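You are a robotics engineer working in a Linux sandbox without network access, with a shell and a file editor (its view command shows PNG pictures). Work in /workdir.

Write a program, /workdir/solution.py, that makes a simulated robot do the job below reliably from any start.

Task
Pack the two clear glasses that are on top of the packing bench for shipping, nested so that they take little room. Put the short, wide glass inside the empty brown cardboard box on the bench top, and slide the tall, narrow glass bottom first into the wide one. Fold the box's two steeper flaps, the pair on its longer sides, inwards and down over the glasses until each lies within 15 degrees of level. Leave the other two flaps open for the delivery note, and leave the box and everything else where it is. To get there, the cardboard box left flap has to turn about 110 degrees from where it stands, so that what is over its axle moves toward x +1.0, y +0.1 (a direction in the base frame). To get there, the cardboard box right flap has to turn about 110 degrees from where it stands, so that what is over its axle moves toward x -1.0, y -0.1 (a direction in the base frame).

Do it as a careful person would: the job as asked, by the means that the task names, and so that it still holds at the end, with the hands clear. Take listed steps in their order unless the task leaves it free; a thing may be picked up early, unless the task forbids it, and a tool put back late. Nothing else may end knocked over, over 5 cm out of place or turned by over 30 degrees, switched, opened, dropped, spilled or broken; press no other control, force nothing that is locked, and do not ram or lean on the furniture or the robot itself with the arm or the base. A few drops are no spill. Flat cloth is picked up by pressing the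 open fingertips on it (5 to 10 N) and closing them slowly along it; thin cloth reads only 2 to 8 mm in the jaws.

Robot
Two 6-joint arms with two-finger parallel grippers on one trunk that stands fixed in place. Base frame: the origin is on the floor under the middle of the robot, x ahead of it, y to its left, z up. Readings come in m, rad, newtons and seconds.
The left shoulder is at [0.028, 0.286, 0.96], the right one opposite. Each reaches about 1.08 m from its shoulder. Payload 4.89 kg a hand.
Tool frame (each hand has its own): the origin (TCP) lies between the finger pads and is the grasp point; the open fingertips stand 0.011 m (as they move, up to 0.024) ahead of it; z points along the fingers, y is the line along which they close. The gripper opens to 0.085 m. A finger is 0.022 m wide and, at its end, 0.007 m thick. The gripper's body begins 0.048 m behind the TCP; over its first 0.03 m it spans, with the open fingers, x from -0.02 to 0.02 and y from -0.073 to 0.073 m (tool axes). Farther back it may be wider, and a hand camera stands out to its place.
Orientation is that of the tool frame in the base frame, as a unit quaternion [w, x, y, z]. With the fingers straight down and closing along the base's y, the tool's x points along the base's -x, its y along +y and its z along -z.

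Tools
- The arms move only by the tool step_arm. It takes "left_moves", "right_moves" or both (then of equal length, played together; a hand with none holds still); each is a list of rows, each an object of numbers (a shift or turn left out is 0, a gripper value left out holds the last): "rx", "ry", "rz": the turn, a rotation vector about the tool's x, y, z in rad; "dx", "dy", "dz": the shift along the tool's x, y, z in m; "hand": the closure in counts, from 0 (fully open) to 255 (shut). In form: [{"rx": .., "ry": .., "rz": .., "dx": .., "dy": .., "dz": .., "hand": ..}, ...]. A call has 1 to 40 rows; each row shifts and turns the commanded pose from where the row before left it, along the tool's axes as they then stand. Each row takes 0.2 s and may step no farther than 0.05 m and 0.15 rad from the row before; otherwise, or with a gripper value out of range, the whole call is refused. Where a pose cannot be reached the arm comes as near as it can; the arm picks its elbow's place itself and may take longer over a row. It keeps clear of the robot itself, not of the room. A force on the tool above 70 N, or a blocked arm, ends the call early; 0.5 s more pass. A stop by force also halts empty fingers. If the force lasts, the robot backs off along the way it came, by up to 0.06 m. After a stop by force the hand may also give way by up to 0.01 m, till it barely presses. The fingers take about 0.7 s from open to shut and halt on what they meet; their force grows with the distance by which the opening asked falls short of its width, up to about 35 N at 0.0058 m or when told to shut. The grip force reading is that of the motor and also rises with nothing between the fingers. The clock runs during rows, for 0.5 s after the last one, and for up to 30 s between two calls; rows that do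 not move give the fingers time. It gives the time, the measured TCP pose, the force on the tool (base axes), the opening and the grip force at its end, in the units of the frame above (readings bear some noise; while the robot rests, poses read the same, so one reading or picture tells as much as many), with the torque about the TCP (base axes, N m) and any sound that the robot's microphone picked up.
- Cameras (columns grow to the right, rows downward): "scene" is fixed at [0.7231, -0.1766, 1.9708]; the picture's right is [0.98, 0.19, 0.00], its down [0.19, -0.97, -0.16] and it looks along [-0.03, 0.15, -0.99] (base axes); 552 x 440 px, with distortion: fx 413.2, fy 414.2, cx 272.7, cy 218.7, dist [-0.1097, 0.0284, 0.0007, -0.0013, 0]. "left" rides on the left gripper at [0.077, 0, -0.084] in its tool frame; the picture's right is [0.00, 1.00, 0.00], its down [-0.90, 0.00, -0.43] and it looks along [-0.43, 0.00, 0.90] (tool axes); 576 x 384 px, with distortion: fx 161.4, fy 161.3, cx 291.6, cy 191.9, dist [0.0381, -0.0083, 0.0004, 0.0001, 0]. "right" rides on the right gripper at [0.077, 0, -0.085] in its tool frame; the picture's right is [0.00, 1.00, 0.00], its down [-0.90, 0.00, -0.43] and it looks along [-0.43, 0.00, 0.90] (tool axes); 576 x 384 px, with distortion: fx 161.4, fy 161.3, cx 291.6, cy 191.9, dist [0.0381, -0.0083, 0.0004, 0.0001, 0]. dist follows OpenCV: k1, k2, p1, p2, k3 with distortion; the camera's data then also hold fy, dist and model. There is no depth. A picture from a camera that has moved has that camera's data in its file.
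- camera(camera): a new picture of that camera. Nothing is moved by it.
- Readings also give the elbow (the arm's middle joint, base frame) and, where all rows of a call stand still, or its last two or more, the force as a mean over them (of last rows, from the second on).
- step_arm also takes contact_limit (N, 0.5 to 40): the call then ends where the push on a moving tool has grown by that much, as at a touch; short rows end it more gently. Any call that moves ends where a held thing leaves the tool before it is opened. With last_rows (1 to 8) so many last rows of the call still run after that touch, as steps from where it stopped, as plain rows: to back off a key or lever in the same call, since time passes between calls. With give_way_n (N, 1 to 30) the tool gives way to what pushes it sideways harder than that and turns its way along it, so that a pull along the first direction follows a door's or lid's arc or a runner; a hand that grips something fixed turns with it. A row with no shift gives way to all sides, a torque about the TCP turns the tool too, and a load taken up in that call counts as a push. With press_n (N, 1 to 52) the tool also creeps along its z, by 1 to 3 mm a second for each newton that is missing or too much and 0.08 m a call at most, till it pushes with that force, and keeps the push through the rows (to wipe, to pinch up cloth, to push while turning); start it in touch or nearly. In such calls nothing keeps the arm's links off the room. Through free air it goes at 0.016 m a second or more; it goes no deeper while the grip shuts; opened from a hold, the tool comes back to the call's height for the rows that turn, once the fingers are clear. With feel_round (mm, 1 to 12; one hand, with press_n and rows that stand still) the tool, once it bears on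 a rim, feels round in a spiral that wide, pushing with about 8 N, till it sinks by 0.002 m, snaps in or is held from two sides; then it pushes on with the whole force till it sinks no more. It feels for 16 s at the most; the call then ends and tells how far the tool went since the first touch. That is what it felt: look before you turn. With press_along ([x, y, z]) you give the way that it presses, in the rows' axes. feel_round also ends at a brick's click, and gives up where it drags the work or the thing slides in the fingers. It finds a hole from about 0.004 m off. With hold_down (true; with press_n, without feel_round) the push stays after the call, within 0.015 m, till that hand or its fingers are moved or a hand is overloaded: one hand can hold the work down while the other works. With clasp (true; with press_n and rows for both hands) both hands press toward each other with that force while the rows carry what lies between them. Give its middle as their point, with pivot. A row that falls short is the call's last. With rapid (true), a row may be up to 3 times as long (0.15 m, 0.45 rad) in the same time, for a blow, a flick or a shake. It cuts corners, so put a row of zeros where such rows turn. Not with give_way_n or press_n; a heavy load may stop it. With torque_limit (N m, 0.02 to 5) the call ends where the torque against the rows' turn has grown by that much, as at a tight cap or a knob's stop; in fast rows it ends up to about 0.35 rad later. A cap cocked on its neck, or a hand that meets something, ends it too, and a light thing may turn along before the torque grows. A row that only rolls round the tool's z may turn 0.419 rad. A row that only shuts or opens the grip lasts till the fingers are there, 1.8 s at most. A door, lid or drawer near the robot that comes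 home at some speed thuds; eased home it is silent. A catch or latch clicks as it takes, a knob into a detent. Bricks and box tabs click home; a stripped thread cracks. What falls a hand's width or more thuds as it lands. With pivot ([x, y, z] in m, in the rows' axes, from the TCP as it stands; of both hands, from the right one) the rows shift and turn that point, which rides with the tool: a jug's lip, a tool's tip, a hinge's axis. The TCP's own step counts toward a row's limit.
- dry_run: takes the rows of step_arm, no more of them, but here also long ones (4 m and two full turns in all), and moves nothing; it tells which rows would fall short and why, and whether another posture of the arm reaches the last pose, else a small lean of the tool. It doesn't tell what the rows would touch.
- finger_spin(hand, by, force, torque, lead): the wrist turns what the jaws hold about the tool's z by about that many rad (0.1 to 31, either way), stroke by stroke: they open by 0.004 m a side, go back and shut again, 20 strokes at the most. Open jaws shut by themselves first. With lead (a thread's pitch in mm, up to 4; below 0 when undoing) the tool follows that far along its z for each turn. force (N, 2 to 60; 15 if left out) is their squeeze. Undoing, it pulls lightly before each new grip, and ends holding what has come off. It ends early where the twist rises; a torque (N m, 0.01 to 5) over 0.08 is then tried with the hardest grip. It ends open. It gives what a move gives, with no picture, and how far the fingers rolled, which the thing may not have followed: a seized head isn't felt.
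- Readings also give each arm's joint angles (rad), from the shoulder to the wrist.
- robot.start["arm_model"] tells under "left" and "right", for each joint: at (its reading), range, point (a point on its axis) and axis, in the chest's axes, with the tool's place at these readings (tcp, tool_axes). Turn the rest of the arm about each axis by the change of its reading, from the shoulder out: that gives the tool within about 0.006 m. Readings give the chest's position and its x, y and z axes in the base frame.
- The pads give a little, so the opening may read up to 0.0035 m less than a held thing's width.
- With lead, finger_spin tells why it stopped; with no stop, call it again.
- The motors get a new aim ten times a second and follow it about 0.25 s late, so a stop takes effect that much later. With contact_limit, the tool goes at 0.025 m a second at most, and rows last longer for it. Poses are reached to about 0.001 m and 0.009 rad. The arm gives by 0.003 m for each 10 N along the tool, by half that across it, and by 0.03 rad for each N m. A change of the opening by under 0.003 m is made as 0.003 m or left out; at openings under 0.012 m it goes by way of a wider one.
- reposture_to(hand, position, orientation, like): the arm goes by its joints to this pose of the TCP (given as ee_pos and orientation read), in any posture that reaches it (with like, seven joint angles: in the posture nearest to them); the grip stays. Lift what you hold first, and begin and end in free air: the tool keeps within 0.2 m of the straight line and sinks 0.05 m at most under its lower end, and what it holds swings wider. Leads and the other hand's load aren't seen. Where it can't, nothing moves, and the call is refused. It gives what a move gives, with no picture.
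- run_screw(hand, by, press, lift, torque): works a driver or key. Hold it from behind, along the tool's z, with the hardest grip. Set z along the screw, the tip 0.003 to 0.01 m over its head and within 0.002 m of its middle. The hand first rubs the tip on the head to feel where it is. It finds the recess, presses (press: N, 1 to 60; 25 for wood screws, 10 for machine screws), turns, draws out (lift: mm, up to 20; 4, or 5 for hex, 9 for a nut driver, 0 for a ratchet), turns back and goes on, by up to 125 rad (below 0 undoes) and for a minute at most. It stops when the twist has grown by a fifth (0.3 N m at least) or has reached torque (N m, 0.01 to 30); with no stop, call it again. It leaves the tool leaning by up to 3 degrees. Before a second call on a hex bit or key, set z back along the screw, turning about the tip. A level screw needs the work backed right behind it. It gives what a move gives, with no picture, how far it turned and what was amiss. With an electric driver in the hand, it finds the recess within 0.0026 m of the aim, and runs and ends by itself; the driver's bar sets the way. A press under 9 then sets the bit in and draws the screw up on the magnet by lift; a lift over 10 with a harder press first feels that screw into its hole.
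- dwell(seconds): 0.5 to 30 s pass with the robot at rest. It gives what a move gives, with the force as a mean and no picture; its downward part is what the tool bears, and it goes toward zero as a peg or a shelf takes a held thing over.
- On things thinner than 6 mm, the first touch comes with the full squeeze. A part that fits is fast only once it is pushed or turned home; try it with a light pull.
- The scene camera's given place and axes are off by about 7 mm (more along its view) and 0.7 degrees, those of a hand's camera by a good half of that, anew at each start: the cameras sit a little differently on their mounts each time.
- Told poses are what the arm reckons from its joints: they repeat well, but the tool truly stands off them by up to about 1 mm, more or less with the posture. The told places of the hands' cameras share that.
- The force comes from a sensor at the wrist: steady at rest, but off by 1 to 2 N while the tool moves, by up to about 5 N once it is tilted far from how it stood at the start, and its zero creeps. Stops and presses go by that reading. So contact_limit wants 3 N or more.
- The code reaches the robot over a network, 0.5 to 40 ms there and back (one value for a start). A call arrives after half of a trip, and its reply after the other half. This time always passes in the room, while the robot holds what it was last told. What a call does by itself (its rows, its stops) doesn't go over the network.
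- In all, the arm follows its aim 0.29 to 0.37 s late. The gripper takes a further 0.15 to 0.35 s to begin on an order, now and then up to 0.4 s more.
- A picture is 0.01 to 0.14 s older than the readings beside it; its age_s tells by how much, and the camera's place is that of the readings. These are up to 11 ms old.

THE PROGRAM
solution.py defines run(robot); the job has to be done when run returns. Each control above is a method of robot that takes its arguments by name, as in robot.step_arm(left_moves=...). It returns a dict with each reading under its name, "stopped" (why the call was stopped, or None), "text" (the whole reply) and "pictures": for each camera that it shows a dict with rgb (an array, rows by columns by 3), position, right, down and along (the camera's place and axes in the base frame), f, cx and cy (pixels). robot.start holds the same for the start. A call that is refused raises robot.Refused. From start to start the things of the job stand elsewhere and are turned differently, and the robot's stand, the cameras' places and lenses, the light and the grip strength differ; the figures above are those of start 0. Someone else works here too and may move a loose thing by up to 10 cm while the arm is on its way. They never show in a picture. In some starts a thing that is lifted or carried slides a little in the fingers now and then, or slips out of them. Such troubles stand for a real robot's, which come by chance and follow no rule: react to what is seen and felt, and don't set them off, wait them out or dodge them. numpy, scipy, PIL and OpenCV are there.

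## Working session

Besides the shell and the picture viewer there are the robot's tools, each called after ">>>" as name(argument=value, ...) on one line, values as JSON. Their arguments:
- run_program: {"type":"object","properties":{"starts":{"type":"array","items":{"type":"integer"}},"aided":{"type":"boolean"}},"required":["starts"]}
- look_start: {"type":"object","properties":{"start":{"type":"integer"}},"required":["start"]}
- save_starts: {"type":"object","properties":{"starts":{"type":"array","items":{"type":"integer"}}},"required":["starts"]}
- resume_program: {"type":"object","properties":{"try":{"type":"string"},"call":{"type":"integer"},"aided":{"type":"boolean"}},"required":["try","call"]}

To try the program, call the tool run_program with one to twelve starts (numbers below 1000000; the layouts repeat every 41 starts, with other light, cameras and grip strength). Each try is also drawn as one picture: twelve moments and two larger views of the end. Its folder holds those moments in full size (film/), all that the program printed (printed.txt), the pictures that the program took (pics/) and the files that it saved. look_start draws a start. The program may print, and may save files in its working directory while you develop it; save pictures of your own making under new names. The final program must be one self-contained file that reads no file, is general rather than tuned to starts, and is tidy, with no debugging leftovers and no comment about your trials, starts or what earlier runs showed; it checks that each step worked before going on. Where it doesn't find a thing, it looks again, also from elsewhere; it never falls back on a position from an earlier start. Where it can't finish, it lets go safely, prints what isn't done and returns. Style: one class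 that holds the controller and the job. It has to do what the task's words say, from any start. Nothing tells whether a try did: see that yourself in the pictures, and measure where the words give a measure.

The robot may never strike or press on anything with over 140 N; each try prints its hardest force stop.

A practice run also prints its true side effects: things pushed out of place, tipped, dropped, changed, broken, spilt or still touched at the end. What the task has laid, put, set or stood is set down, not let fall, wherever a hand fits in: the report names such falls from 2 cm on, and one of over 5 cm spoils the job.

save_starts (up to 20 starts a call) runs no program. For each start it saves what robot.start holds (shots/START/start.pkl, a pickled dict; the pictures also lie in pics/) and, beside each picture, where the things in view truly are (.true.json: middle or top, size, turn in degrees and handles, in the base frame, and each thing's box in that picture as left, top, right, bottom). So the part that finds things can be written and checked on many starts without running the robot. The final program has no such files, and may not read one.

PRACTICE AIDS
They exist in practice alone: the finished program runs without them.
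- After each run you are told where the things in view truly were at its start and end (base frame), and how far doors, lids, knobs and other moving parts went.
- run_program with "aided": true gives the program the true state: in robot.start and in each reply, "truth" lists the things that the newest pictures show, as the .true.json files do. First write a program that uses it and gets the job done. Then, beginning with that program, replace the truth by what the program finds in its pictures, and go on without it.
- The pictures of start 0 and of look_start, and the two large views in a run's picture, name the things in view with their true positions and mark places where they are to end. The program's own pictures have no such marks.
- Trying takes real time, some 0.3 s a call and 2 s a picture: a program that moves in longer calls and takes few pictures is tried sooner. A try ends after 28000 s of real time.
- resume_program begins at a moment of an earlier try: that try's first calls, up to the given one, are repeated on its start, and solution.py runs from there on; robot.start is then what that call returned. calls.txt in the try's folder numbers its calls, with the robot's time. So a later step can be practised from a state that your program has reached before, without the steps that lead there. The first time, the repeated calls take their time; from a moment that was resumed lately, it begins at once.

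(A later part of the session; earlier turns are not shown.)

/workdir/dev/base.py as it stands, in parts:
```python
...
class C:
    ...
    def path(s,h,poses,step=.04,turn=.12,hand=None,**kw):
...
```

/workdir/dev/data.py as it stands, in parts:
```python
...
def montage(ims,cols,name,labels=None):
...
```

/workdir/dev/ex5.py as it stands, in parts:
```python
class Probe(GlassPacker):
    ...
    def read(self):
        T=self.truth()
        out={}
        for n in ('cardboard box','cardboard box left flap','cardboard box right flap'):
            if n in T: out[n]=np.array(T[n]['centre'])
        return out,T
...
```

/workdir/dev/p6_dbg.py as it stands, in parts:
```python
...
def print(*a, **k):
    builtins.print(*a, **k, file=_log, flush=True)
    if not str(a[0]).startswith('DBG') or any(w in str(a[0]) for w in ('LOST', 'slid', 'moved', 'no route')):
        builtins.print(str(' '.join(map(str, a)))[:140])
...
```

```bash
cd /workdir; cat solution.py | sed -n 900,1300p
```

```text
        clearly_better = value > max(GLASS_SEEN, score(field, self.held_pose[None])[0] + 0.14)
        return pose if clearly_better else self.held_pose

    def map_bench(self, scene):
        """Note the spots where the bench is bare for a glass's width and more all round."""
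        x, y = (np.arange(middle - reach, middle + reach, 0.01)
                for middle, reach in zip(BENCH_MIDDLE, BENCH_SPAN))
        cells = vec(x[:, None], y, BENCH_TOP)
        colour = cv2.remap(cv2.GaussianBlur(scene.shade, (0, 0), 1), *self.project(scene, cells),
                           cv2.INTER_LINEAR)
        boards = self.placed(self.box, self.boards())
        shown = self.visible(scene, cells, boards) & ~self.in_box(cells)
        to_glass = np.min([np.linalg.norm(cells - foot, axis=-1) for foot in self.feet.values()], 0)
        colour -= np.median(colour[to_glass < 0.09], 0)
        brightness = colour.mean(-1)
        tint = np.linalg.norm(colour - brightness[..., None], axis=-1)
        bare = shown & (tint < 0.09) & (brightness > -0.7) & (brightness < 0.4) | (to_glass < 0.065)
        roomy = ndimage.distance_transform_edt(np.pad(bare, 1))[1:-1, 1:-1] > 5.5
        self.spots = np.vstack([cells[::3, ::3][roomy[::3, ::3]], *self.feet.values()])

    # ---------------------------------------------------------------- keeping track

    def tour(self):
        """Views of the bench from one place after another, the scene camera's first."""
        for hand in HANDS:
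            self.park(hand)
        yield self.look("scene")
        for hand, x, y, heading in VANTAGES:
            self.make_way(hand)
            middle = BENCH_MIDDLE if self.box is None else self.box
            joints, spare = self.inverse(hand, vec(middle[0] + x, middle[1] + y, VANTAGE_HEIGHT),
                                         self.tool_axes(heading, VANTAGE_TILT))
            if self.joint_margin(joints, spare) > 0 and self.travel(hand, joints):
                yield self.look(hand)

    def locate_box(self):
        """Find the box, measure it with a hand's camera, and correct the scene camera by that."""
        in_scene = None
        for view in self.tour():
            box = None if self.box is None else self.fit_box(view, self.box)
            if box is None:
                box = self.fit_box(view, self.find_box(view, BENCH_MIDDLE * [1, 1, 0], BENCH_SPAN))
            if box is None:
                continue
            self.box = box
            if view.camera == "scene":
                in_scene = box
                continue
            if in_scene is not None and np.linalg.norm((box - in_scene)[:2]) < 0.04:
                self.scene_shift = (box - in_scene) * [1, 1, 0]
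            return
        raise RuntimeError("the box can't be seen")

    def locate_glasses(self):
        """Find the glasses whose places aren't known, the plainer one first.

        Clutter can mislead the far scene camera, so its fainter matches count only at the end.
        """
        tour = self.tour()
        scene = next(tour)
        for index, view in enumerate(chain([scene], tour, [scene])):
            while len(self.feet) < len(GLASSES):
                found = {glass: self.find_glass(view, glass, BENCH_MIDDLE, BENCH_SPAN)
                         for glass in GLASSES if glass not in self.feet}
                glass = max(found, key=lambda each: found[each][1])
                if found[glass][1] < (GLASS_PLAIN if index == 0 else GLASS_FOUND):
                    break
                self.feet[glass] = found[glass][0]
            if len(self.feet) == len(GLASSES):
                if self.first_scene is None:
                    self.first_scene = scene
                    self.map_bench(scene)
                return
        raise RuntimeError("a glass can't be seen standing anywhere")

    def locate_fallen(self):
        """A missing glass and its pose if it seems to lie on its side, else None.

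        It is faint then, so it is sought in what has darkened since the first scene picture.
        """
        scene = next(self.tour())
        edges, lines = self.contours(5 * np.minimum(scene.shade - self.first_scene.shade, 0.03))
        for glass in (each for each in GLASSES if each not in self.feet):
            lying, score = self.find_lying(scene._replace(edges=edges, lines=lines), glass,
                                           BENCH_MIDDLE, BENCH_SPAN)
            rival = self.find_glass(scene, glass, BENCH_MIDDLE, BENCH_SPAN)[1]
            if score - LYING_FOUND > max(rival - GLASS_FOUND, 0):
                return glass, lying
        return None

    def box_drift(self, box):
        """How far a corner of the box moves, at most, if the box is taken to be here instead."""
        return np.linalg.norm((box - self.box)[:2]) + 0.16 * abs(box[2] - self.box[2])

    def track_box(self, near, scene):
        """Refine the box's pose, or find it again if it was moved; True if it changed much."""
        for view in (near, scene):
            box = self.fit_box(view, self.box)
            drift = np.inf if box is None else self.box_drift(box)
            if drift < 0.018:
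                if view is near:
                    self.box = (self.box + box) / 2
                return view is near and drift > 0.008
        for view in (scene, near):
            box = self.fit_box(view, self.find_box(view, self.box, (0.12, 0.12)))
            if box is not None:
                for glass in [each for each, foot in self.feet.items() if self.in_box(foot)]:
                    self.forget(glass)
                self.box = box
                return True
        return False

    def track_glass(self, glass, near, scene):
        """Check a standing glass, and seek it if its place is empty; True if it is elsewhere."""
        known = self.feet[glass]
        rim = known + self.ring(glass.rim, glass.height)
        boards = self.placed(self.box, self.boards())
        looks = [(view, 0.02, GLASS_SEEN) for view in (near, scene)
                 if self.visible(view, rim, boards).mean() > 0.6]
        if looks:
            looks += [(view, 0.12, GLASS_FOUND) for view in (scene, near)]
        for view, span, wanted in looks:
            foot, score = self.find_glass(view, glass, known, (span, span))
            if score < wanted:
                continue
            elsewhere = np.linalg.norm((foot - known)[:2]) > (0.01 if view is near else 0.014)
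            if elsewhere or (view is near and glass not in self.measured):
                self.feet[glass] = foot
                self.measured.discard(glass)
            return elsewhere
        return False

    def track_held(self, view):
        """Follow the held glass if it has slid or turned in the fingers; True if it has."""
        pose = self.fit_held(view)
        (x, z, turn), self.held_pose = pose - self.held_pose, pose
        glass, tilt, foot = self.held
        top = foot + glass.height * self.upright(tilt) + [x, 0, z]
        self.held = Grip(glass, tilt + turn, top - glass.height * self.upright(tilt + turn))
        return np.linalg.norm(self.held.foot - foot) > 0.003

    def glance(self, hand):
        """Check on everything by a hand's camera and the scene's; True if plans are out of date."""
        near, scene = self.look(hand), self.look("scene")
        changes = [self.track_box(near, scene)]
        if not self.is_nested():
            changes += [self.track_glass(glass, near, scene) for glass in list(self.feet)]
        if self.held is not None and self.held_pose is not None:
            changes.append(self.track_held(near))
        return any(changes)

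    def measure(self, hand, glass):
        """Measure a glass from just above it; False if it isn't about where it should be."""
        known = self.feet[glass]
        for _ in range(2):
            foot, score = self.find_glass(self.look(hand), glass, known, (0.02, 0.02))
            if score > GLASS_SEEN:
                self.feet[glass] = foot
                self.measured.add(glass)
                return np.linalg.norm(foot - known) < 0.012
            self.rise(hand, 0.035)
        if not self.track_glass(glass, self.look(hand), self.look("scene")):
            self.forget(glass)
        return False

    def forget(self, glass):
        self.feet.pop(glass, None)
        self.measured.discard(glass)

    # ---------------------------------------------------------------- the job

    def holds(self, hand, glass):
        return abs(self.state[hand + "_finger_gap"] - 2 * glass.radius) < 0.006

    def is_nested(self):
        """Whether the tall glass stands in the wide one, and that in the box."""
        return (len(self.feet) == len(GLASSES) and self.in_box(self.feet[WIDE])
                and np.linalg.norm((self.feet[TALL] - self.feet[WIDE])[:2]) < NESTED_OFFSET)

    def is_packed(self, glass):
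        """Whether a close look found the glass in its place; the wide one must admit the tall."""
        if glass not in self.measured or not self.in_box(self.feet[glass]):
            return False
        if glass is TALL or self.is_nested():
            return self.is_nested()
        grips = [self.grip_at(TALL, tilt) for tilt in TILTS]
        return any(self.targets(hand, grips)[1].max() > TIGHT for hand in HANDS)

    def hover(self, hand, position, axes, look_before=None, rise=HOVER):
        """Travel to just above a tool pose; False if that didn't come off."""
        self.make_way(hand)
        return self.travel(hand, self.inverse(hand, position + rise * UP, axes)[0], look_before)

    def take(self, hand, grip, position, axes):
        """Go down to a tool pose, grip the glass there and lift it; False if it wasn't gripped."""
        line_up = np.linspace(self.aim[hand][0], position + HOVER * UP, 4)[[1, 2, 3, 3]]
        if (self.send(hand, [(point, axes) for point in line_up])
                and self.slide(hand, position, 0.005, contact_limit=TOUCH)):
            self.set_fingers(hand, SHUT)
        if not self.holds(hand, grip.glass):
            self.let_go(hand)
            return False
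        self.held, self.held_pose = grip, None
        if grip.glass in self.feet and grip.tilt > LOW_CAMERA:
            self.held_pose = self.fit_held(self.look(hand))
        self.forget(grip.glass)
        self.rise(hand, HOVER)
        return True

    def let_go(self, hand):
        self.held = None
        self.set_fingers(hand, OPEN)
        self.rise(hand, HOVER)

    def set_down(self, hand):
        """Lower the held glass right where it is, till it touches, and let go of it."""
        if self.holds(hand, self.held.glass):
            self.slide(hand, self.aim[hand][0] - 0.4 * UP, 0.004, contact_limit=TOUCH)
        self.let_go(hand)

    def destination(self, hand, spot):
        """Foot point and heading for the held glass: in the box, or on the bench near a spot."""
        glass = self.held.glass
        if spot is None and (glass is WIDE or WIDE in self.feet and self.in_box(self.feet[WIDE])):
            feet, margins, headings = self.targets(hand, [self.held])
            if margins.max() > 0:
                return feet[margins.argmax()], headings[margins.argmax(), 0]
        spots = self.free_spots(glass)
        margins, headings = self.stances(hand, [self.held], spots)
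        way = np.linalg.norm(spots - (self.aim[hand][0] if spot is None else spot), axis=1)
        best = (np.minimum(margins[:, 0], ROOMY) - 0.03 * way).argmax()
        return spots[best], headings[best, 0]

    def lower(self, hand, position, leeway):
        """Feel the way down to a tool position; True if the load comes to rest about there."""
        above = self.aim[hand][0]
        if self.slide(hand, position + 0.015 * UP, 0.005, contact_limit=TOUCH):
            self.slide(hand, position - 0.018 * UP, 0.002, contact_limit=TOUCH)
        height = self.aim[hand][0][2] - position[2]
        if -leeway / 2 < height < leeway:
            return True
        self.slide(hand, above)
        return False

    def note_slip(self, hand):
        """The glass has slipped out: get clear of it and look for it under the hand."""
        position, axes = self.aim[hand]
        glass, below, self.held = self.held.glass, position + axes @ self.held.foot, None
        self.feet[glass] = self.standing(glass, below)
        self.rise(hand, 0.03)
        self.set_fingers(hand, OPEN)
        self.measure(hand, glass)

    def put(self, hand, spot):
        """Carry the held glass into the box, or to a spot on the bench, and set it down.

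        If it won't go into the box, it is set on the bench, to be taken afresh.
        """
        glass, misses = self.held.glass, 0
        for attempt in range(14):
            if not self.holds(hand, glass):
                return self.note_slip(hand)
            if spot is None and (misses > 1 or attempt > 8):
                spot = self.aim[hand][0]
                self.measured.clear()
            foot, heading = self.destination(hand, spot)
            position, axes = self.grip_pose(self.held, foot, heading)
            if not self.in_box(foot):
                rise, pause, leeway = HOVER, 0.1, 0.032
            elif glass is WIDE:
                rise, pause, leeway = HOVER, 0.22, 0.016
            else:
                rise, pause, leeway = self.nesting_rise(), 0.16, 0.016
            arrived = self.hover(hand, position, axes, pause, rise)
            if self.in_box(self.aim[hand][0]):
                self.boxed.add(glass)
            if not arrived or self.glance(hand):
                continue
            if self.lower(hand, position, leeway) and self.holds(hand, glass):
                self.feet[glass] = foot
                self.let_go(hand)
                self.measure(hand, glass)
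                return
            misses += 1
        self.set_down(hand)

    def lay_down(self, hand):
        """Lay the held glass on an open part of the bench, turned so that it can be stood up."""
        glass = self.held.glass
        spots = self.free_spots(glass)
        openness = (np.linalg.norm(spots[:, None] - spots, axis=-1) < 0.1).sum(1)
        spots = spots[np.argsort(-openness)[:12]]
        poses = vec(spots[:, :1], spots[:, 1:2], HEADINGS).reshape(-1, 3)
        margins = [self.stroke_margin(hand, grip, *self.lying_grip_pose(grip, poses))
                   for grip in (self.held, self.grip_at(glass, *LYING_GRIPS[0]))]
        position, axes = self.lying_grip_pose(self.held, poses[np.min(margins, 0).argmax()])
        self.hover(hand, position, axes)
        self.set_down(hand)

    def rescue(self, glass, lying):
        """Stand up a lying glass, or lay it where that can be done; False if it can't be had."""
        for index, shape in enumerate(np.repeat(LYING_GRIPS, 2, axis=0)):
            grip, expected = self.grip_at(glass, *shape), lying
            position, axes = self.lying_grip_pose(grip, lying)
            margin, hand = max((self.stroke_margin(each, grip, position[None], axes)[0], each)
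                               for each in HANDS)
            if margin < 0 or not self.hover(hand, position, axes):
                continue
            lying, score = self.find_lying(self.look(hand), glass, lying, (0.03, 0.03))
            if score < LYING_SEEN:
                return False
            x, y, turn = lying - expected
            if (np.hypot(x, y) < 0.015 and np.cos(turn) > 0.993
                    and self.take(hand, grip, *self.lying_grip_pose(grip, lying))):
                if index < 2:
                    self.put(hand, self.aim[hand][0])
                else:
                    self.lay_down(hand)
                return True
        return False

    def pack(self):
        """Put the wide glass into the box and the tall one into the wide one."""
        self.locate_glasses()
        for _ in range(20):
            if len(self.feet) < len(GLASSES):
                fallen = self.locate_fallen()
                if fallen is not None and self.rescue(*fallen):
                    continue
                self.locate_glasses()
            glass = next((each for each in GLASSES if not self.is_packed(each)), None)
            if glass is None:
                return
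            hand, grip, heading, spot = self.plan_transfer(glass)
            if (self.hover(hand, *self.grip_pose(grip, self.feet[glass], heading), 0.11)
                    and self.measure(hand, glass) and not self.is_packed(glass)
                    and self.take(hand, grip, *self.grip_pose(grip, self.feet[glass], heading))):
                self.put(hand, spot)
        raise RuntimeError("the glasses couldn't be brought to their places")

    def fold(self, side):
        """Push a steep flap in and down with the shut fingers until it is seen to lie level."""
        for _ in range(8):
            plans = {hand: self.plan_fold(hand, side) for hand in HANDS}
            merits = [min(plans[each][0], 0.02) - 0.002 * self.is_parked(each) for each in HANDS]
            hand = HANDS[np.argmax(merits)]
            margin, positions, axes = plans[hand]
            stroke = self.inverse(hand, positions, axes)[0]
            self.make_way(hand)
            if self.gap(hand) > 0:
                self.set_fingers(hand, SHUT)
            if margin < -TIGHT or not self.travel(hand, stroke[0], 0.1):
                continue
            self.follow(hand, stroke, np.zeros(len(stroke)))
            self.flaps[side] = FOLDED
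            self.rise(hand, 0.05)
            views = self.look(hand), self.look("scene")
            self.track_box(*views)
            self.flaps[side] = self.flap_angle(side, views)
            if self.flaps[side] < FOLDED_ENOUGH:
                return
        raise RuntimeError("a steep flap doesn't come to lie level")

    def withdraw(self):
        """Set down what a hand still holds, and get both hands clear as far as that goes."""
        for hand in HANDS:
            with suppress(RuntimeError, self.robot.Refused):
                if self.held is not None and self.holds(hand, self.held.glass):
                    self.set_down(hand)
                self.park(hand)

    def run(self):
        steps = ["packing the glasses", "folding the near flap", "folding the far flap",
                 "moving the hands clear"]
        try:
            for hand in HANDS:
                self.view(hand, self.state["pictures"][hand])
            self.locate_box()
            self.pack()
            steps.pop(0)
            for side in sorted(SIDES, key=lambda each: each * np.cos(self.box[2])):
                self.fold(side)
                steps.pop(0)
            for hand in HANDS:
                self.park(hand)
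            print("Done: the glasses are nested in the box and both steep flaps lie level.")
        except (RuntimeError, self.robot.Refused) as trouble:
            print(f"Stopped because {trouble}. Not done: {', '.join(steps)}.")
            self.withdraw()


def run(robot):
    GlassPacker(robot).run()
```

View /workdir/runs/024_start35/film.png

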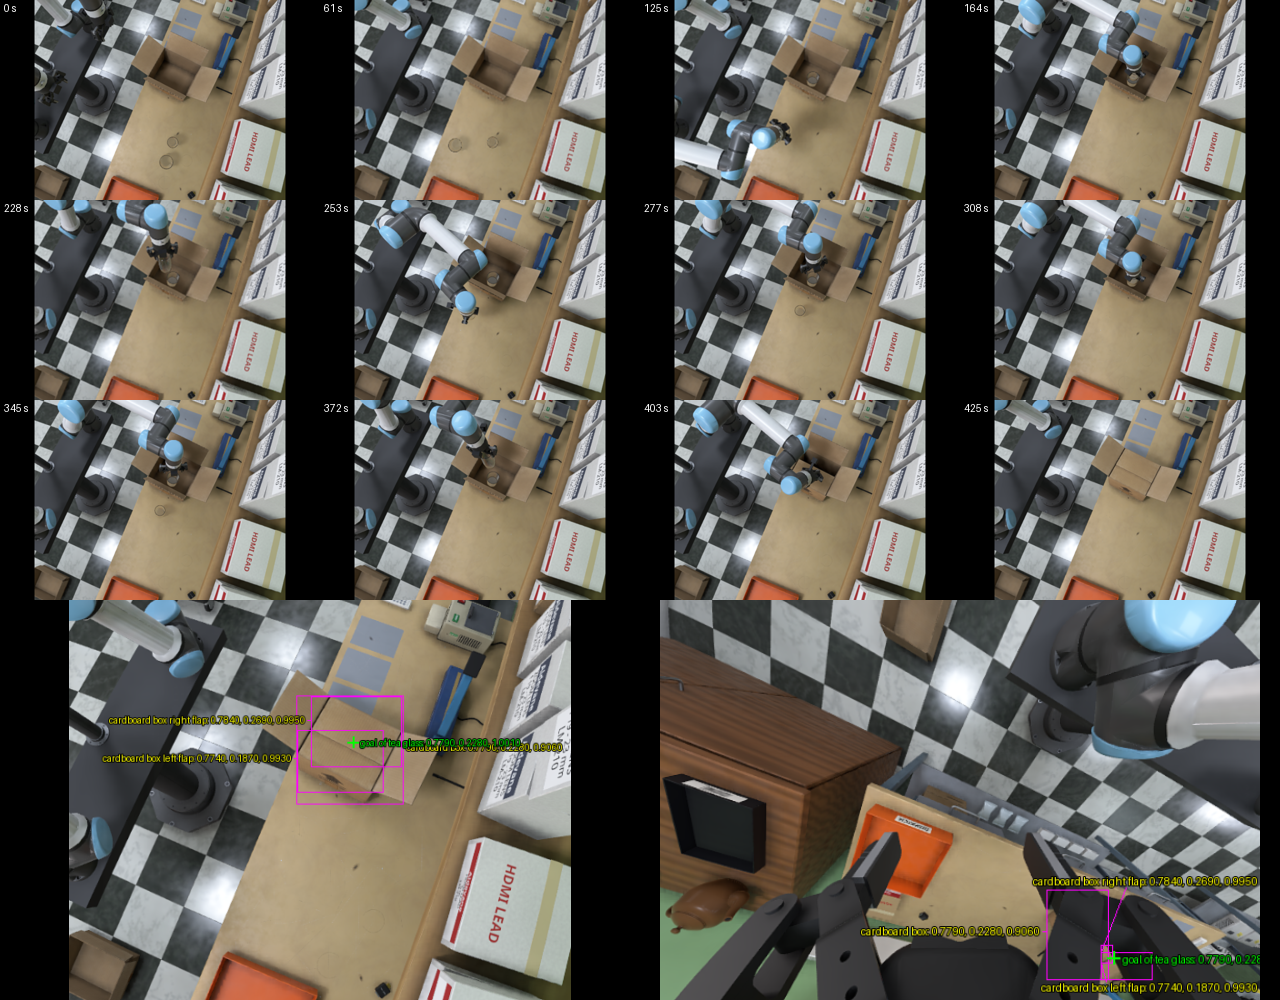

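```bash
cd /workdir; cut -c1-200 runs/024_start35/calls.txt | sed -n 90,270p
```

```text
90 163.5 s step_arm
91 163.5 s camera
92 163.6 s camera
93 164.2 s camera
94 164.2 s camera
95 167.2 s step_arm
96 167.2 s camera
97 167.3 s camera
98 169.2 s step_arm
99 170.4 s step_arm
100 170.8 s camera
101 170.9 s camera
102 174.1 s step_arm
103 174.1 s camera
104 174.2 s camera
105 176.1 s step_arm
106 177.3 s step_arm
107 184.7 s step_arm
108 184.7 s camera
109 184.8 s camera
110 185.4 s camera
111 185.5 s camera
112 187.7 s step_arm
113 187.7 s camera
114 187.8 s camera
115 190.1 s step_arm
116 192.8 s step_arm
117 194.2 s step_arm
118 196.0 s step_arm
119 196.0 s camera
120 203.6 s step_arm
121 203.6 s camera
122 203.7 s camera
123 205.7 s step_arm
124 205.7 s camera
125 211.8 s step_arm
126 211.8 s camera
127 211.9 s camera
128 213.8 s step_arm
129 213.9 s camera
130 215.4 s step_arm
131 218.2 s step_arm
132 220.4 s step_arm
133 220.4 s camera
134 222.3 s step_arm
135 228.5 s step_arm
136 228.5 s camera
137 228.6 s camera
138 229.1 s camera
139 229.2 s camera
140 232.2 s step_arm
141 232.2 s camera
142 232.2 s camera
143 232.8 s camera
144 232.9 s camera
145 236.2 s step_arm
146 236.3 s camera
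147 236.3 s camera
148 238.2 s step_arm
149 239.4 s step_arm
150 239.8 s camera
151 239.8 s camera
152 243.0 s step_arm
153 243.0 s camera
154 243.1 s camera
155 244.9 s step_arm
156 246.1 s step_arm
157 253.1 s step_arm
158 253.2 s camera
159 253.2 s camera
160 254.8 s step_arm
161 254.8 s camera
162 254.8 s camera
163 257.0 s step_arm
164 257.1 s camera
165 257.1 s camera
166 257.6 s camera
167 257.7 s camera
168 259.8 s step_arm
169 259.9 s camera
170 259.9 s camera
171 262.3 s step_arm
172 264.9 s step_arm
173 266.3 s step_arm
174 268.1 s step_arm
175 268.1 s camera
176 276.4 s step_arm
177 276.4 s camera
178 276.6 s camera
179 278.7 s step_arm
180 278.7 s camera
181 284.4 s step_arm
182 284.4 s camera
183 284.6 s camera
184 286.6 s step_arm
185 286.6 s camera
186 288.1 s step_arm
187 290.9 s step_arm
188 292.8 s step_arm
189 292.8 s camera
190 294.7 s step_arm
191 301.3 s step_arm
192 301.3 s camera
193 301.4 s camera
194 303.8 s step_arm
195 303.8 s camera
196 303.9 s camera
197 304.6 s camera
198 304.7 s camera
199 307.9 s step_arm
200 307.9 s camera
201 308.0 s camera
202 309.9 s step_arm
203 311.1 s step_arm
204 311.5 s camera
205 311.6 s camera
206 314.6 s step_arm
207 314.6 s camera
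208 314.7 s camera
209 316.6 s step_arm
210 317.8 s step_arm
211 325.9 s step_arm
212 325.9 s camera
213 326.0 s camera
214 326.6 s camera
215 326.7 s camera
216 328.9 s step_arm
217 328.9 s camera
218 329.0 s camera
219 331.3 s step_arm
220 334.0 s step_arm
221 335.4 s step_arm
222 337.2 s step_arm
223 337.2 s camera
224 345.3 s step_arm
225 345.3 s camera
226 345.4 s camera
227 347.4 s step_arm
228 347.4 s camera
229 353.5 s step_arm
230 353.5 s camera
231 353.6 s camera
232 355.8 s step_arm
233 355.8 s camera
234 357.4 s step_arm
235 360.2 s step_arm
236 362.0 s step_arm
237 362.0 s camera
238 363.9 s step_arm
239 371.6 s step_arm
240 371.6 s camera
241 371.6 s camera
242 372.3 s camera
243 372.4 s camera
244 374.8 s step_arm
245 374.8 s camera
246 374.9 s camera
247 379.2 s step_arm
248 382.0 s step_arm
249 383.2 s step_arm
250 385.0 s step_arm
251 385.0 s camera
252 388.7 s step_arm
253 393.1 s step_arm
254 393.1 s camera
255 393.2 s camera
256 396.1 s step_arm
257 401.1 s step_arm
258 403.1 s step_arm
259 403.1 s camera
260 403.2 s camera
261 411.6 s step_arm
262 411.6 s camera
263 411.7 s camera
264 413.8 s step_arm
265 419.0 s step_arm
266 421.0 s step_arm
267 421.0 s camera
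268 421.1 s camera
269 425.4 s step_arm
```

```bash
cd /workdir; cat dev/data.py; ls runs/024_start35/pics/*left.png | xargs -n1 basename | tr '\n' ' '
```

```text
import pickle,glob,cv2,numpy as np,json,os
def snap(f):
    d=pickle.load(open(f,'rb')); d['pic']['rgb']=cv2.imdecode(d['pic']['rgb'],1); d['file']=f
    for k in ('position','right','down','along'): d['pic'][k]=np.array(d['pic'][k],float)
    d['T']={t['name']:t for t in (d['truth'] or [])}
    return d
def snaps(run): return [snap(f) for f in sorted(glob.glob(f'/workdir/runs/{run}/snap[0-9][0-9][0-9]_*.pkl'))]
def montage(ims,cols,name,labels=None):
    h=max(i.shape[0] for i in ims); w=max(i.shape[1] for i in ims)
    rows=(len(ims)+cols-1)//cols; M=np.zeros((rows*h,cols*w,3),np.uint8)
    for k,i in enumerate(ims):
        i=np.ascontiguousarray(i if i.ndim==3 else np.dstack([i]*3)).astype(np.uint8)
        if labels: cv2.putText(i,str(labels[k]),(3,13),0,.45,(0,255,255),1)
        M[k//cols*h:k//cols*h+i.shape[0],k%cols*w:k%cols*w+i.shape[1]]=i
    cv2.imwrite(f'/workdir/view/{name}.png',M[...,::-1])
000_left.png 040_left.png 043_left.png 048_left.png 052_left.png 054_left.png 057_left.png 064_left.png 094_left.png 097_left.png 102_left.png 105_left.png 108_left.png 110_left.png 113_left.png 117_left.png 120_left.png 126_left.png 128_left.png 131_left.png 137_left.png 140_left.png 143_left.png 145_left.png 148_left.png 152_left.png 156_left.png 158_left.png 161_left.png 163_left.png 166_left.png 170_left.png 173_left.png 178_left.png 181_left.png 184_left.png 186_left.png 189_left.png 195_left.png 198_left.png 201_left.png 203_left.png 206_left.png 210_left.png 214_left.png 217_left.png 219_left.png 222_left.png 226_left.png 229_left.png 234_left.png 236_left.png 239_left.png 245_left.png 247_left.png 250_left.png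 252_left.png 255_left.png 259_left.png 262_left.png 264_left.png 267_left.png 273_left.png 276_left.png 281_left.png 284_left.png 289_left.png 
```

```bash
cd /workdir/dev; cat > /tmp/m35.py <<'E'
import sys; sys.path.insert(0,'/workdir/dev')
from data import *
ids=[94,97,102,105,108,110,113,117,120,126,128,131,137,140,143,145,148,152,156,158]
ims=[cv2.resize(cv2.imread(f'/workdir/runs/024_start35/pics/{i:03d}_left.png')[...,::-1],None,fx=.66,fy=.66) for i in ids]
montage(ims,4,'m',ids)
E
python3 /tmp/m35.py; head -c 1500 /workdir/runs/024_start35/pics/105_left.json
```

```text
{"position": [0.7655, 0.2321, 1.2915], "right": [0.9115, -0.3226, 0.255], "down": [-0.3831, -0.8918, 0.2407], "along": [0.1497, -0.3171, -0.9365], "f": 161.4, "cx": 291.6, "cy": 191.9, "fy": 161.3, "dist": [0.0381, -0.0083, 0.0004, 0.0001, 0], "model": "radial", "age_s": 0.05}
```

View /workdir/view/m.png

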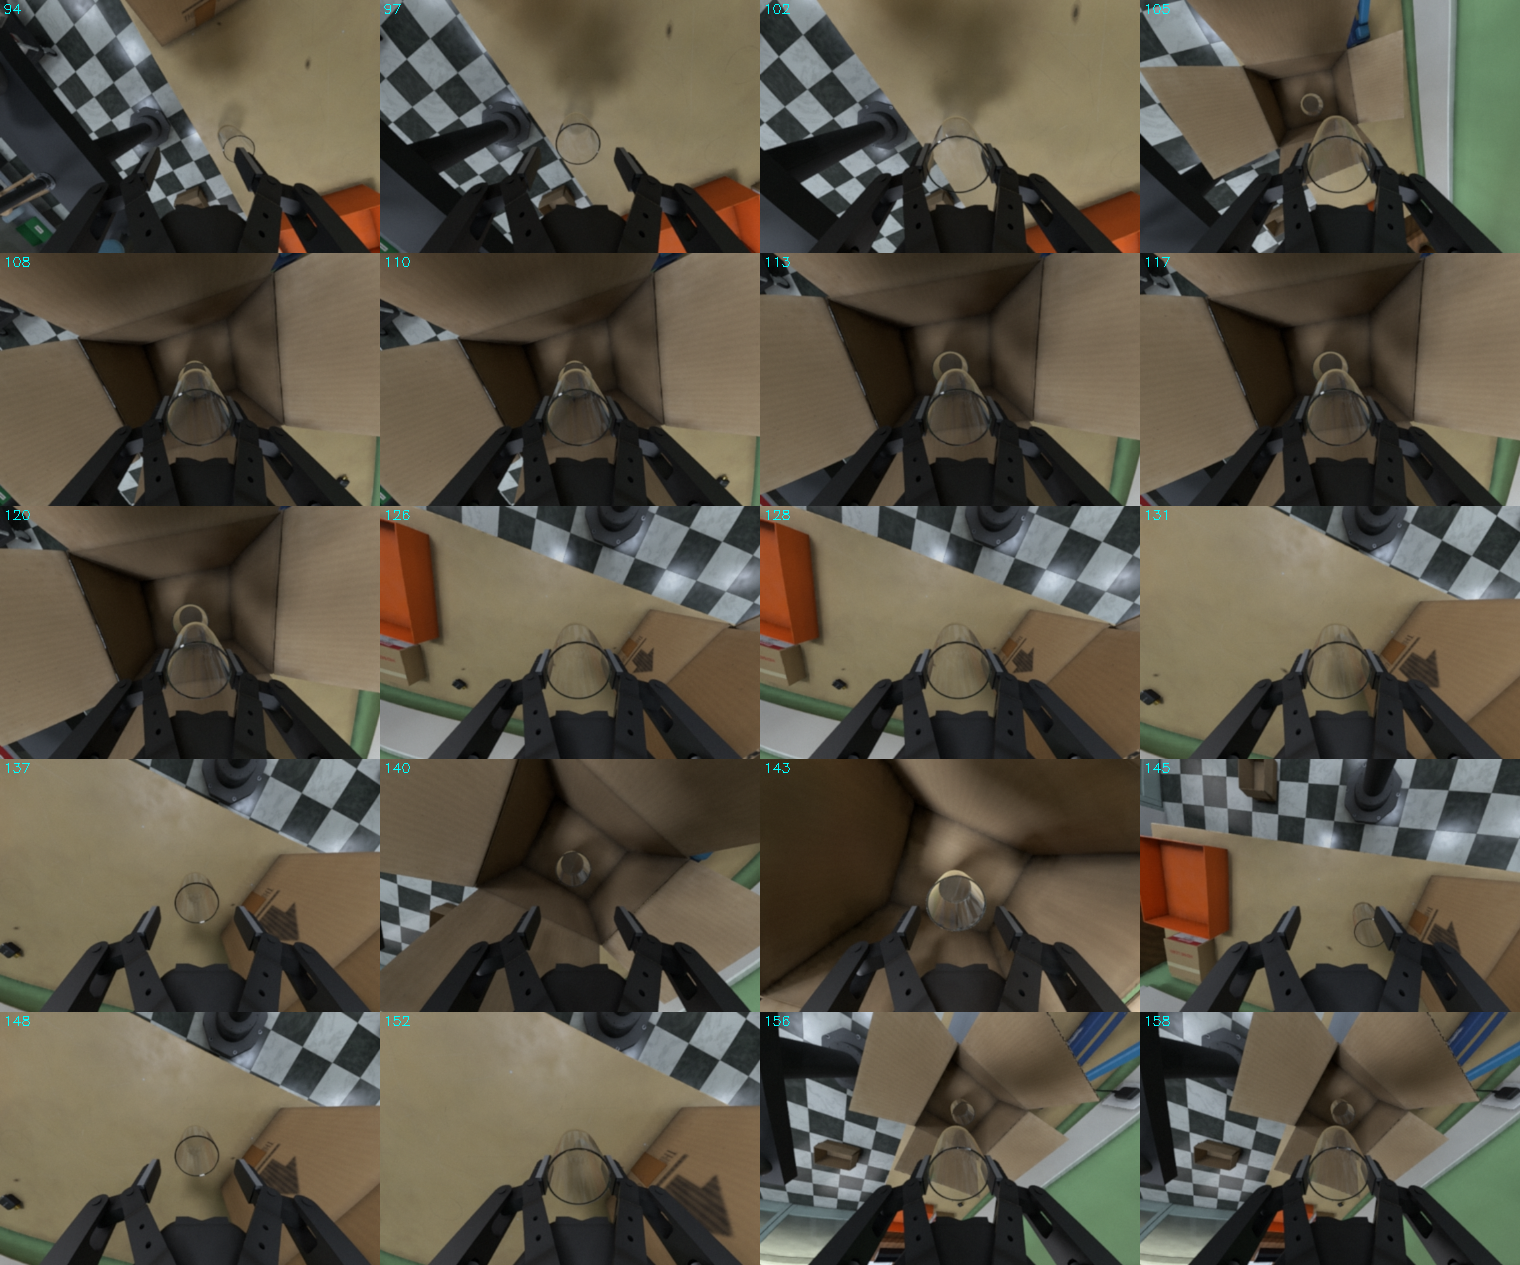

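```bash
cd /workdir/dev; cat > /tmp/mn.py <<'E'
import sys; sys.path.insert(0,'/workdir/dev')
from data import *
ims=[];labs=[]
for s in range(30,41):
    fs=sorted(glob.glob(f'/workdir/runs/024_start{s}/pics/*_left.json')+glob.glob(f'/workdir/runs/024_start{s}/pics/*_right.json'))
    # the last hand picture that has no scene picture right after it = the close look after release
    last=None
    for f in fs:
        n=int(os.path.basename(f)[:3])
        if n and not os.path.exists(f'/workdir/runs/024_start{s}/pics/{n+1:03d}_scene.png'): last=f
    im=cv2.imread(last[:-4]+'png')[...,::-1]
    c=im[110:330,170:410].astype(float); c=np.clip(c*(150/ max(c.mean(),1))*.75,0,255).astype(np.uint8)
    ims.append(cv2.resize(c,None,fx=1.6,fy=1.6,interpolation=cv2.INTER_CUBIC)); labs.append(f'{s} {os.path.basename(last)[:3]}')
    L=open(f'/workdir/runs/024_start{s}/calls.txt').read().strip().split('\n')
    print(s,L[-1])
montage(ims,4,'m',labs)
E
python3 /tmp/mn.py; cat p6_dbg*; cat mk.sh fin.sh
```

```text
30 129 226.7 s step_arm
31 93 172.7 s step_arm
32 121 229.3 s step_arm
33 123 242.3 s step_arm
34 114 222.1 s step_arm
35 269 425.4 s step_arm
36 74 148.8 s step_arm
37 107 238.9 s step_arm
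38 145 266.6 s step_arm
39 81 139.9 s step_arm
40 75 142.7 s step_arm


import builtins, pickle as _pickle
_log = open('log.txt', 'w')
def print(*a, **k):
    builtins.print(*a, **k, file=_log, flush=True)
    if not str(a[0]).startswith('DBG') or any(w in str(a[0]) for w in ('LOST', 'slid', 'moved', 'no route')):
        builtins.print(str(' '.join(map(str, a)))[:140])
def _look(self, camera):
    import sys
    reply = self.robot.camera(camera=camera)
    self.count = getattr(self, 'count', 0) + 1
    pic = dict(reply['pictures'][camera]); pic['rgb'] = cv2.imencode('.png', pic['rgb'])[1]
    tag = sys._getframe(1).f_code.co_name + '<' + sys._getframe(2).f_code.co_name
    _pickle.dump(dict(name=camera, pic=pic, truth=reply.get('truth'), state={k: v for k, v in self.state.items() if k != 'pictures'}, aim=self.aim,
                     held=None if self.held is None else (self.held.glass.name, self.held.tilt, self.held.foot), tag=tag,
                     est=dict(box=self.box, flaps=self.flaps, feet={g.name: f for g, f in self.feet.items()}, mount=self.mount, shift=self.scene_shift)), open(f'snap{self.count:03d}_{camera}.pkl', 'wb'))
    print('DBG   look', self.count, camera, tag)
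    return self.view(camera, reply['pictures'][camera])
GlassPacker.look = _look
cd /workdir/dev; cat p1_head.py p2_kin.py p3_move.py p4_see.py p5_job.py p6_dbg.py > ../solution.py; python3 -m pyflakes ../solution.py 2>/dev/null; python3 -c "compile(open('/workdir/solution.py').read(),'s','exec')"
cd /workdir/dev; cat p1_head.py p2_kin.py p3_move.py p4_see.py p5_job.py | grep -v DBG > final.py; python3 -m pyflakes final.py 2>/dev/null; python3 -c "compile(open('/workdir/dev/final.py').read(),'s','exec')"; wc -l final.py
```

View /workdir/view/m.png

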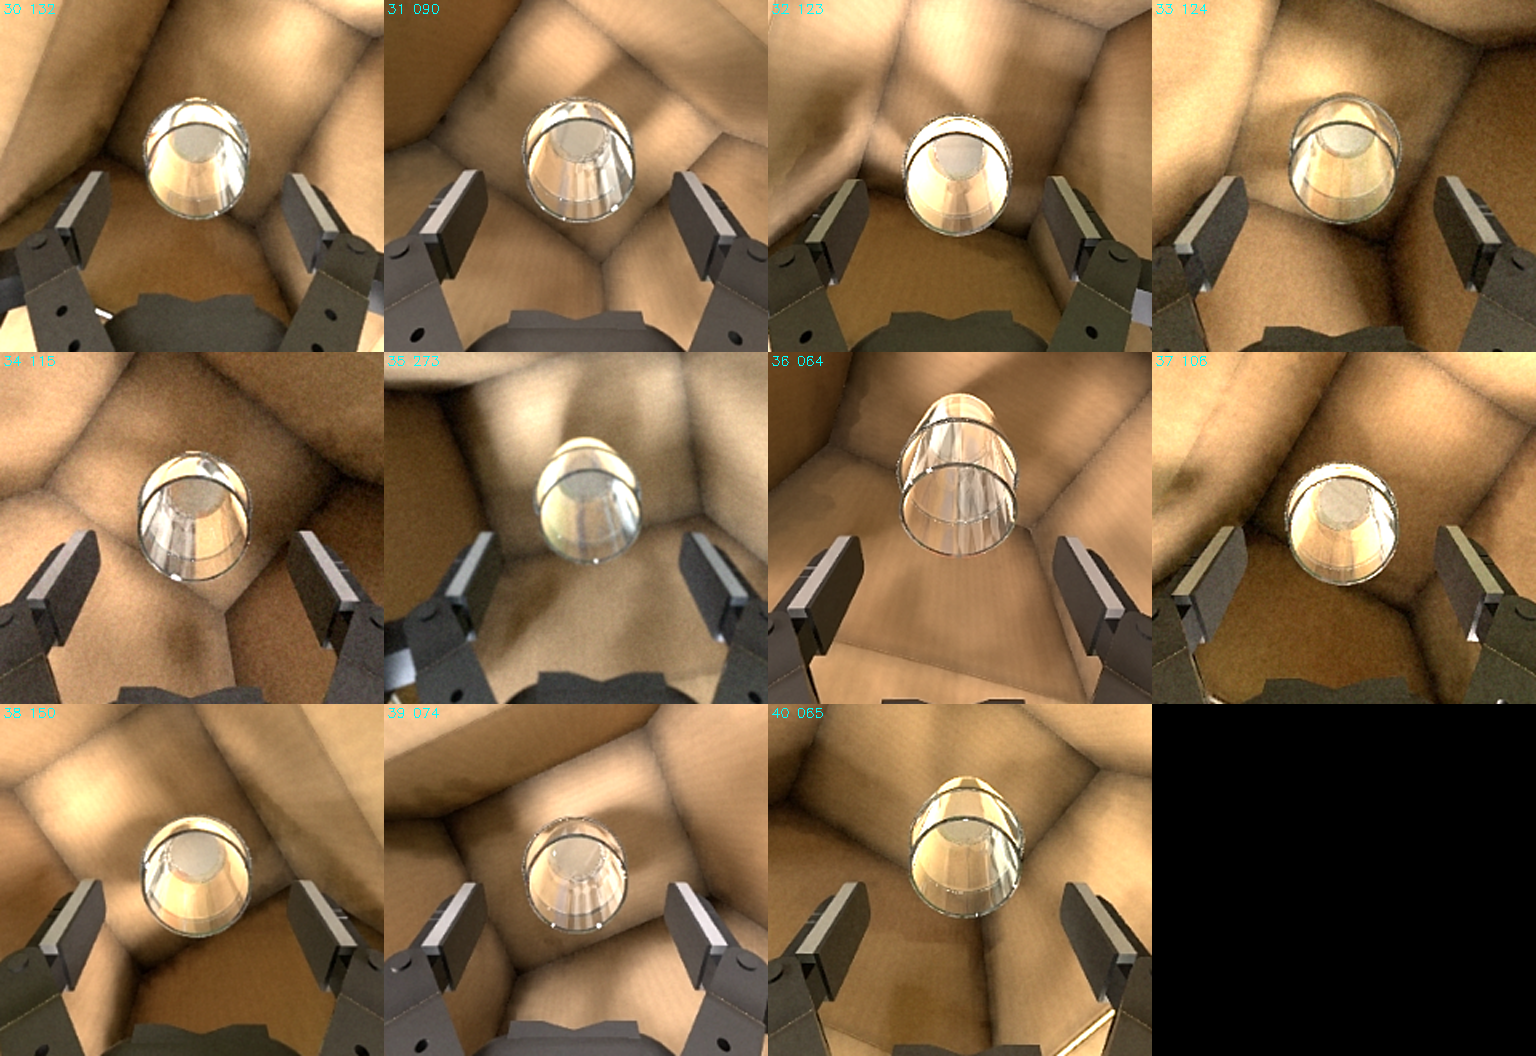

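```bash
cd /workdir; cp solution.py dev/final_v024.py; sh dev/mk.sh; grep -n DBG dev/p*.py | cut -c1-220; cat dev/rep.py
```

```text
dev/p2_kin.py:317:        print('DBG transfer', glass.name, HANDS[best[0]], 'tilt', np.degrees(TILTS[best[1]]).round(), 'value', values.max().round(4), 'pick', picks[best].round(4), 'relay', None if relayed is None else 
dev/p3_move.py:26:            print('DBG   send', hand, len(rows), 't', self.state['t'], (shift * 1e3).round(1), (turn * 1e3).round(1), self.state[hand + '_ft_force'], self.state[hand + '_finger_gap'], (self.state['stopp
dev/p3_move.py:69:            print('DBG no route')
dev/p3_move.py:72:        print('DBG  route', hand, 'clear', (clear[[0, clear.argmin(), -1]] * 1e3).round(1))
dev/p4_see.py:173:        print('DBG    box', view.camera, shown.sum(), round(value, 2), box.round(4))
dev/p4_see.py:244:        print('DBG    glass', view.camera, glass.name[:5], span[0], round(value, 2), foot.round(4))
dev/p4_see.py:270:        print('DBG    lying', view.camera, round(value, 2), pose.round(4))
dev/p4_see.py:297:        print('DBG    held', round(value, 2), ((pose - [x, z, tilt]) * [1e3, 1e3, 57.3]).round(1), self.held_pose is not None and (value - score(field, self.held_pose[None])[0]).round(2))
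dev/p4_see.py:406:                print('DBG box moved', self.box, box)
dev/p4_see.py:428:                if elsewhere: print('DBG glass moved', glass.name, view.camera, known.round(3), foot.round(3))  # DBG
dev/p4_see.py:441:        if x: print('DBG slid', glass.name, np.round([x * 1e3, z * 1e3, turn * 57.3], 1))  # DBG
dev/p4_see.py:465:            print('DBG LOST sight', glass.name)
dev/p5_job.py:58:                print('DBG  destination', margins.max().round(4), np.round(self.box_coordinates(feet[margins.argmax()]), 3))
dev/p5_job.py:64:        print('DBG  relay spot', spots[best], margins[best].round(4))
dev/p5_job.py:73:        print('DBG  touch at', height)
dev/p5_job.py:76:        print('DBG LOST touch', height)
dev/p5_job.py:84:        print('DBG LOST', glass.name, below)
dev/p5_job.py:143:            print('DBG rescue', shape, hand, margin.round(4))
dev/p5_job.py:185:            print('DBG fold', side, hand, {h: round(p[0], 4) for h, p in plans.items()})
dev/p5_job.py:198:            print('DBG flaps', {k: np.degrees(v).round(1) for k, v in self.flaps.items()})
dev/p6_dbg.py:7:    if not str(a[0]).startswith('DBG') or any(w in str(a[0]) for w in ('LOST', 'slid', 'moved', 'no route')):
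dev/p6_dbg.py:18:    print('DBG   look', self.count, camera, tag)
"""Summary of debug runs: nesting by truth, notable log lines."""
import sys,re
from data import *
for r in sorted(glob.glob('/workdir/runs/'+sys.argv[1]+'_*'),key=lambda r:int(r.split('start')[1])):
    S=snaps(os.path.basename(r)); L=open(r+'/log.txt').read().splitlines()
    last=[s for s in S if s['tag'].startswith('measure')][-1]
    T=last['T']; nest='?'
    if 'tea glass' in T and 'drinking glass' in T: nest=((np.array(T['drinking glass']['centre'])-T['tea glass']['centre'])*1000).round().tolist()
    tall=[l for l in L if 'glass' in l and ' tall ' in l and '0.838' in l][-1:]
    print(os.path.basename(r),'nest',nest,tall and tall[0][14:],'looks',len(S),'transfers',sum('DBG transfer' in l for l in L),'folds',sum('DBG fold' in l for l in L),'stops',sum('stopped in' in l for l in L),L[-1][:30])
```

>>> run_program(starts=[35], aided=true)

```text
start 35: the program ran to its end; ended at 221 s after 122 calls; force stops 0; side effects: none; picture: runs/025_start35/film.png
truly, at the start (base frame, m): tea glass middle [0.923, -0.271, 0.866], turned -132.0 degrees; cardboard box middle [0.779, 0.228, 0.906], turned 84.0 degrees; drinking glass middle [0.914, -0.153, 0.879], turned -87.0 degrees; cardboard box left flap middle [0.765, 0.101, 1.048], turned to 25.0 degrees (shut -90.0, open 60.0); cardboard box right flap middle [0.793, 0.355, 1.048], turned to 25.0 degrees (shut -90.0, open 60.0); cardboard box back flap middle [0.606, 0.248, 1.027], turned to 60.0 degrees (shut -90.0, open 60.0)
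truly, at the end (base frame, m): cardboard box middle [0.779, 0.228, 0.906], turned 84.0 degrees; cardboard box left flap middle [0.774, 0.187, 0.993], turned to -89.8 degrees (shut -90.0, open 60.0); cardboard box right flap middle [0.784, 0.269, 0.995], turned to -87.6 degrees (shut -90.0, open 60.0)
truly, parts that move: cardboard box left flap turns from -90 (shut) to 60 (open) degrees: 25 at the start, -89.8 to 25.1 on the way, -89.8 at the end; cardboard box right flap turns from -90 (shut) to 60 (open) degrees: 25 at the start, -87.6 to 25.1 on the way, -87.6 at the end; cardboard box back flap turns from -90 (shut) to 60 (open) degrees: 60 at the start, 60 to 60 on the way, 60 at the end; cardboard box front flap turns from -90 (shut) to 60 (open) degrees: 60 at the start, 60 to 60 on the way, 60 at the end; hire remotes drawer slides from 0 (shut) to 312 (open) mm: 0 at the start, 0 to 0 on the way, 0 at the end; brackets drawer slides from 0 (shut) to 312 (open) mm: 0 at the start, 0 to 0 on the way, 0 at the end; bag sealer arm turns from 36 (shut) to 0 (open) degrees: 36 at the start, 36 to 36 on the way, 36 at the end
DBG glass moved short wide glass scene [ 0.924 -0.271  0.82 ] [ 0.841 -0.258  0.82 ]
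DBG slid short wide glass [ 1.4  2.  -1.2]
DBG slid tall narrow glass [ 1.1 12.7 -2.6]
DBG LOST tall narrow glass [ 0.6762902  -0.10063774  0.97737951]
DBG slid tall narrow glass [-3.5  7.  -2.5]
Done: the glasses are nested in the box and both steep flaps lie level.
```

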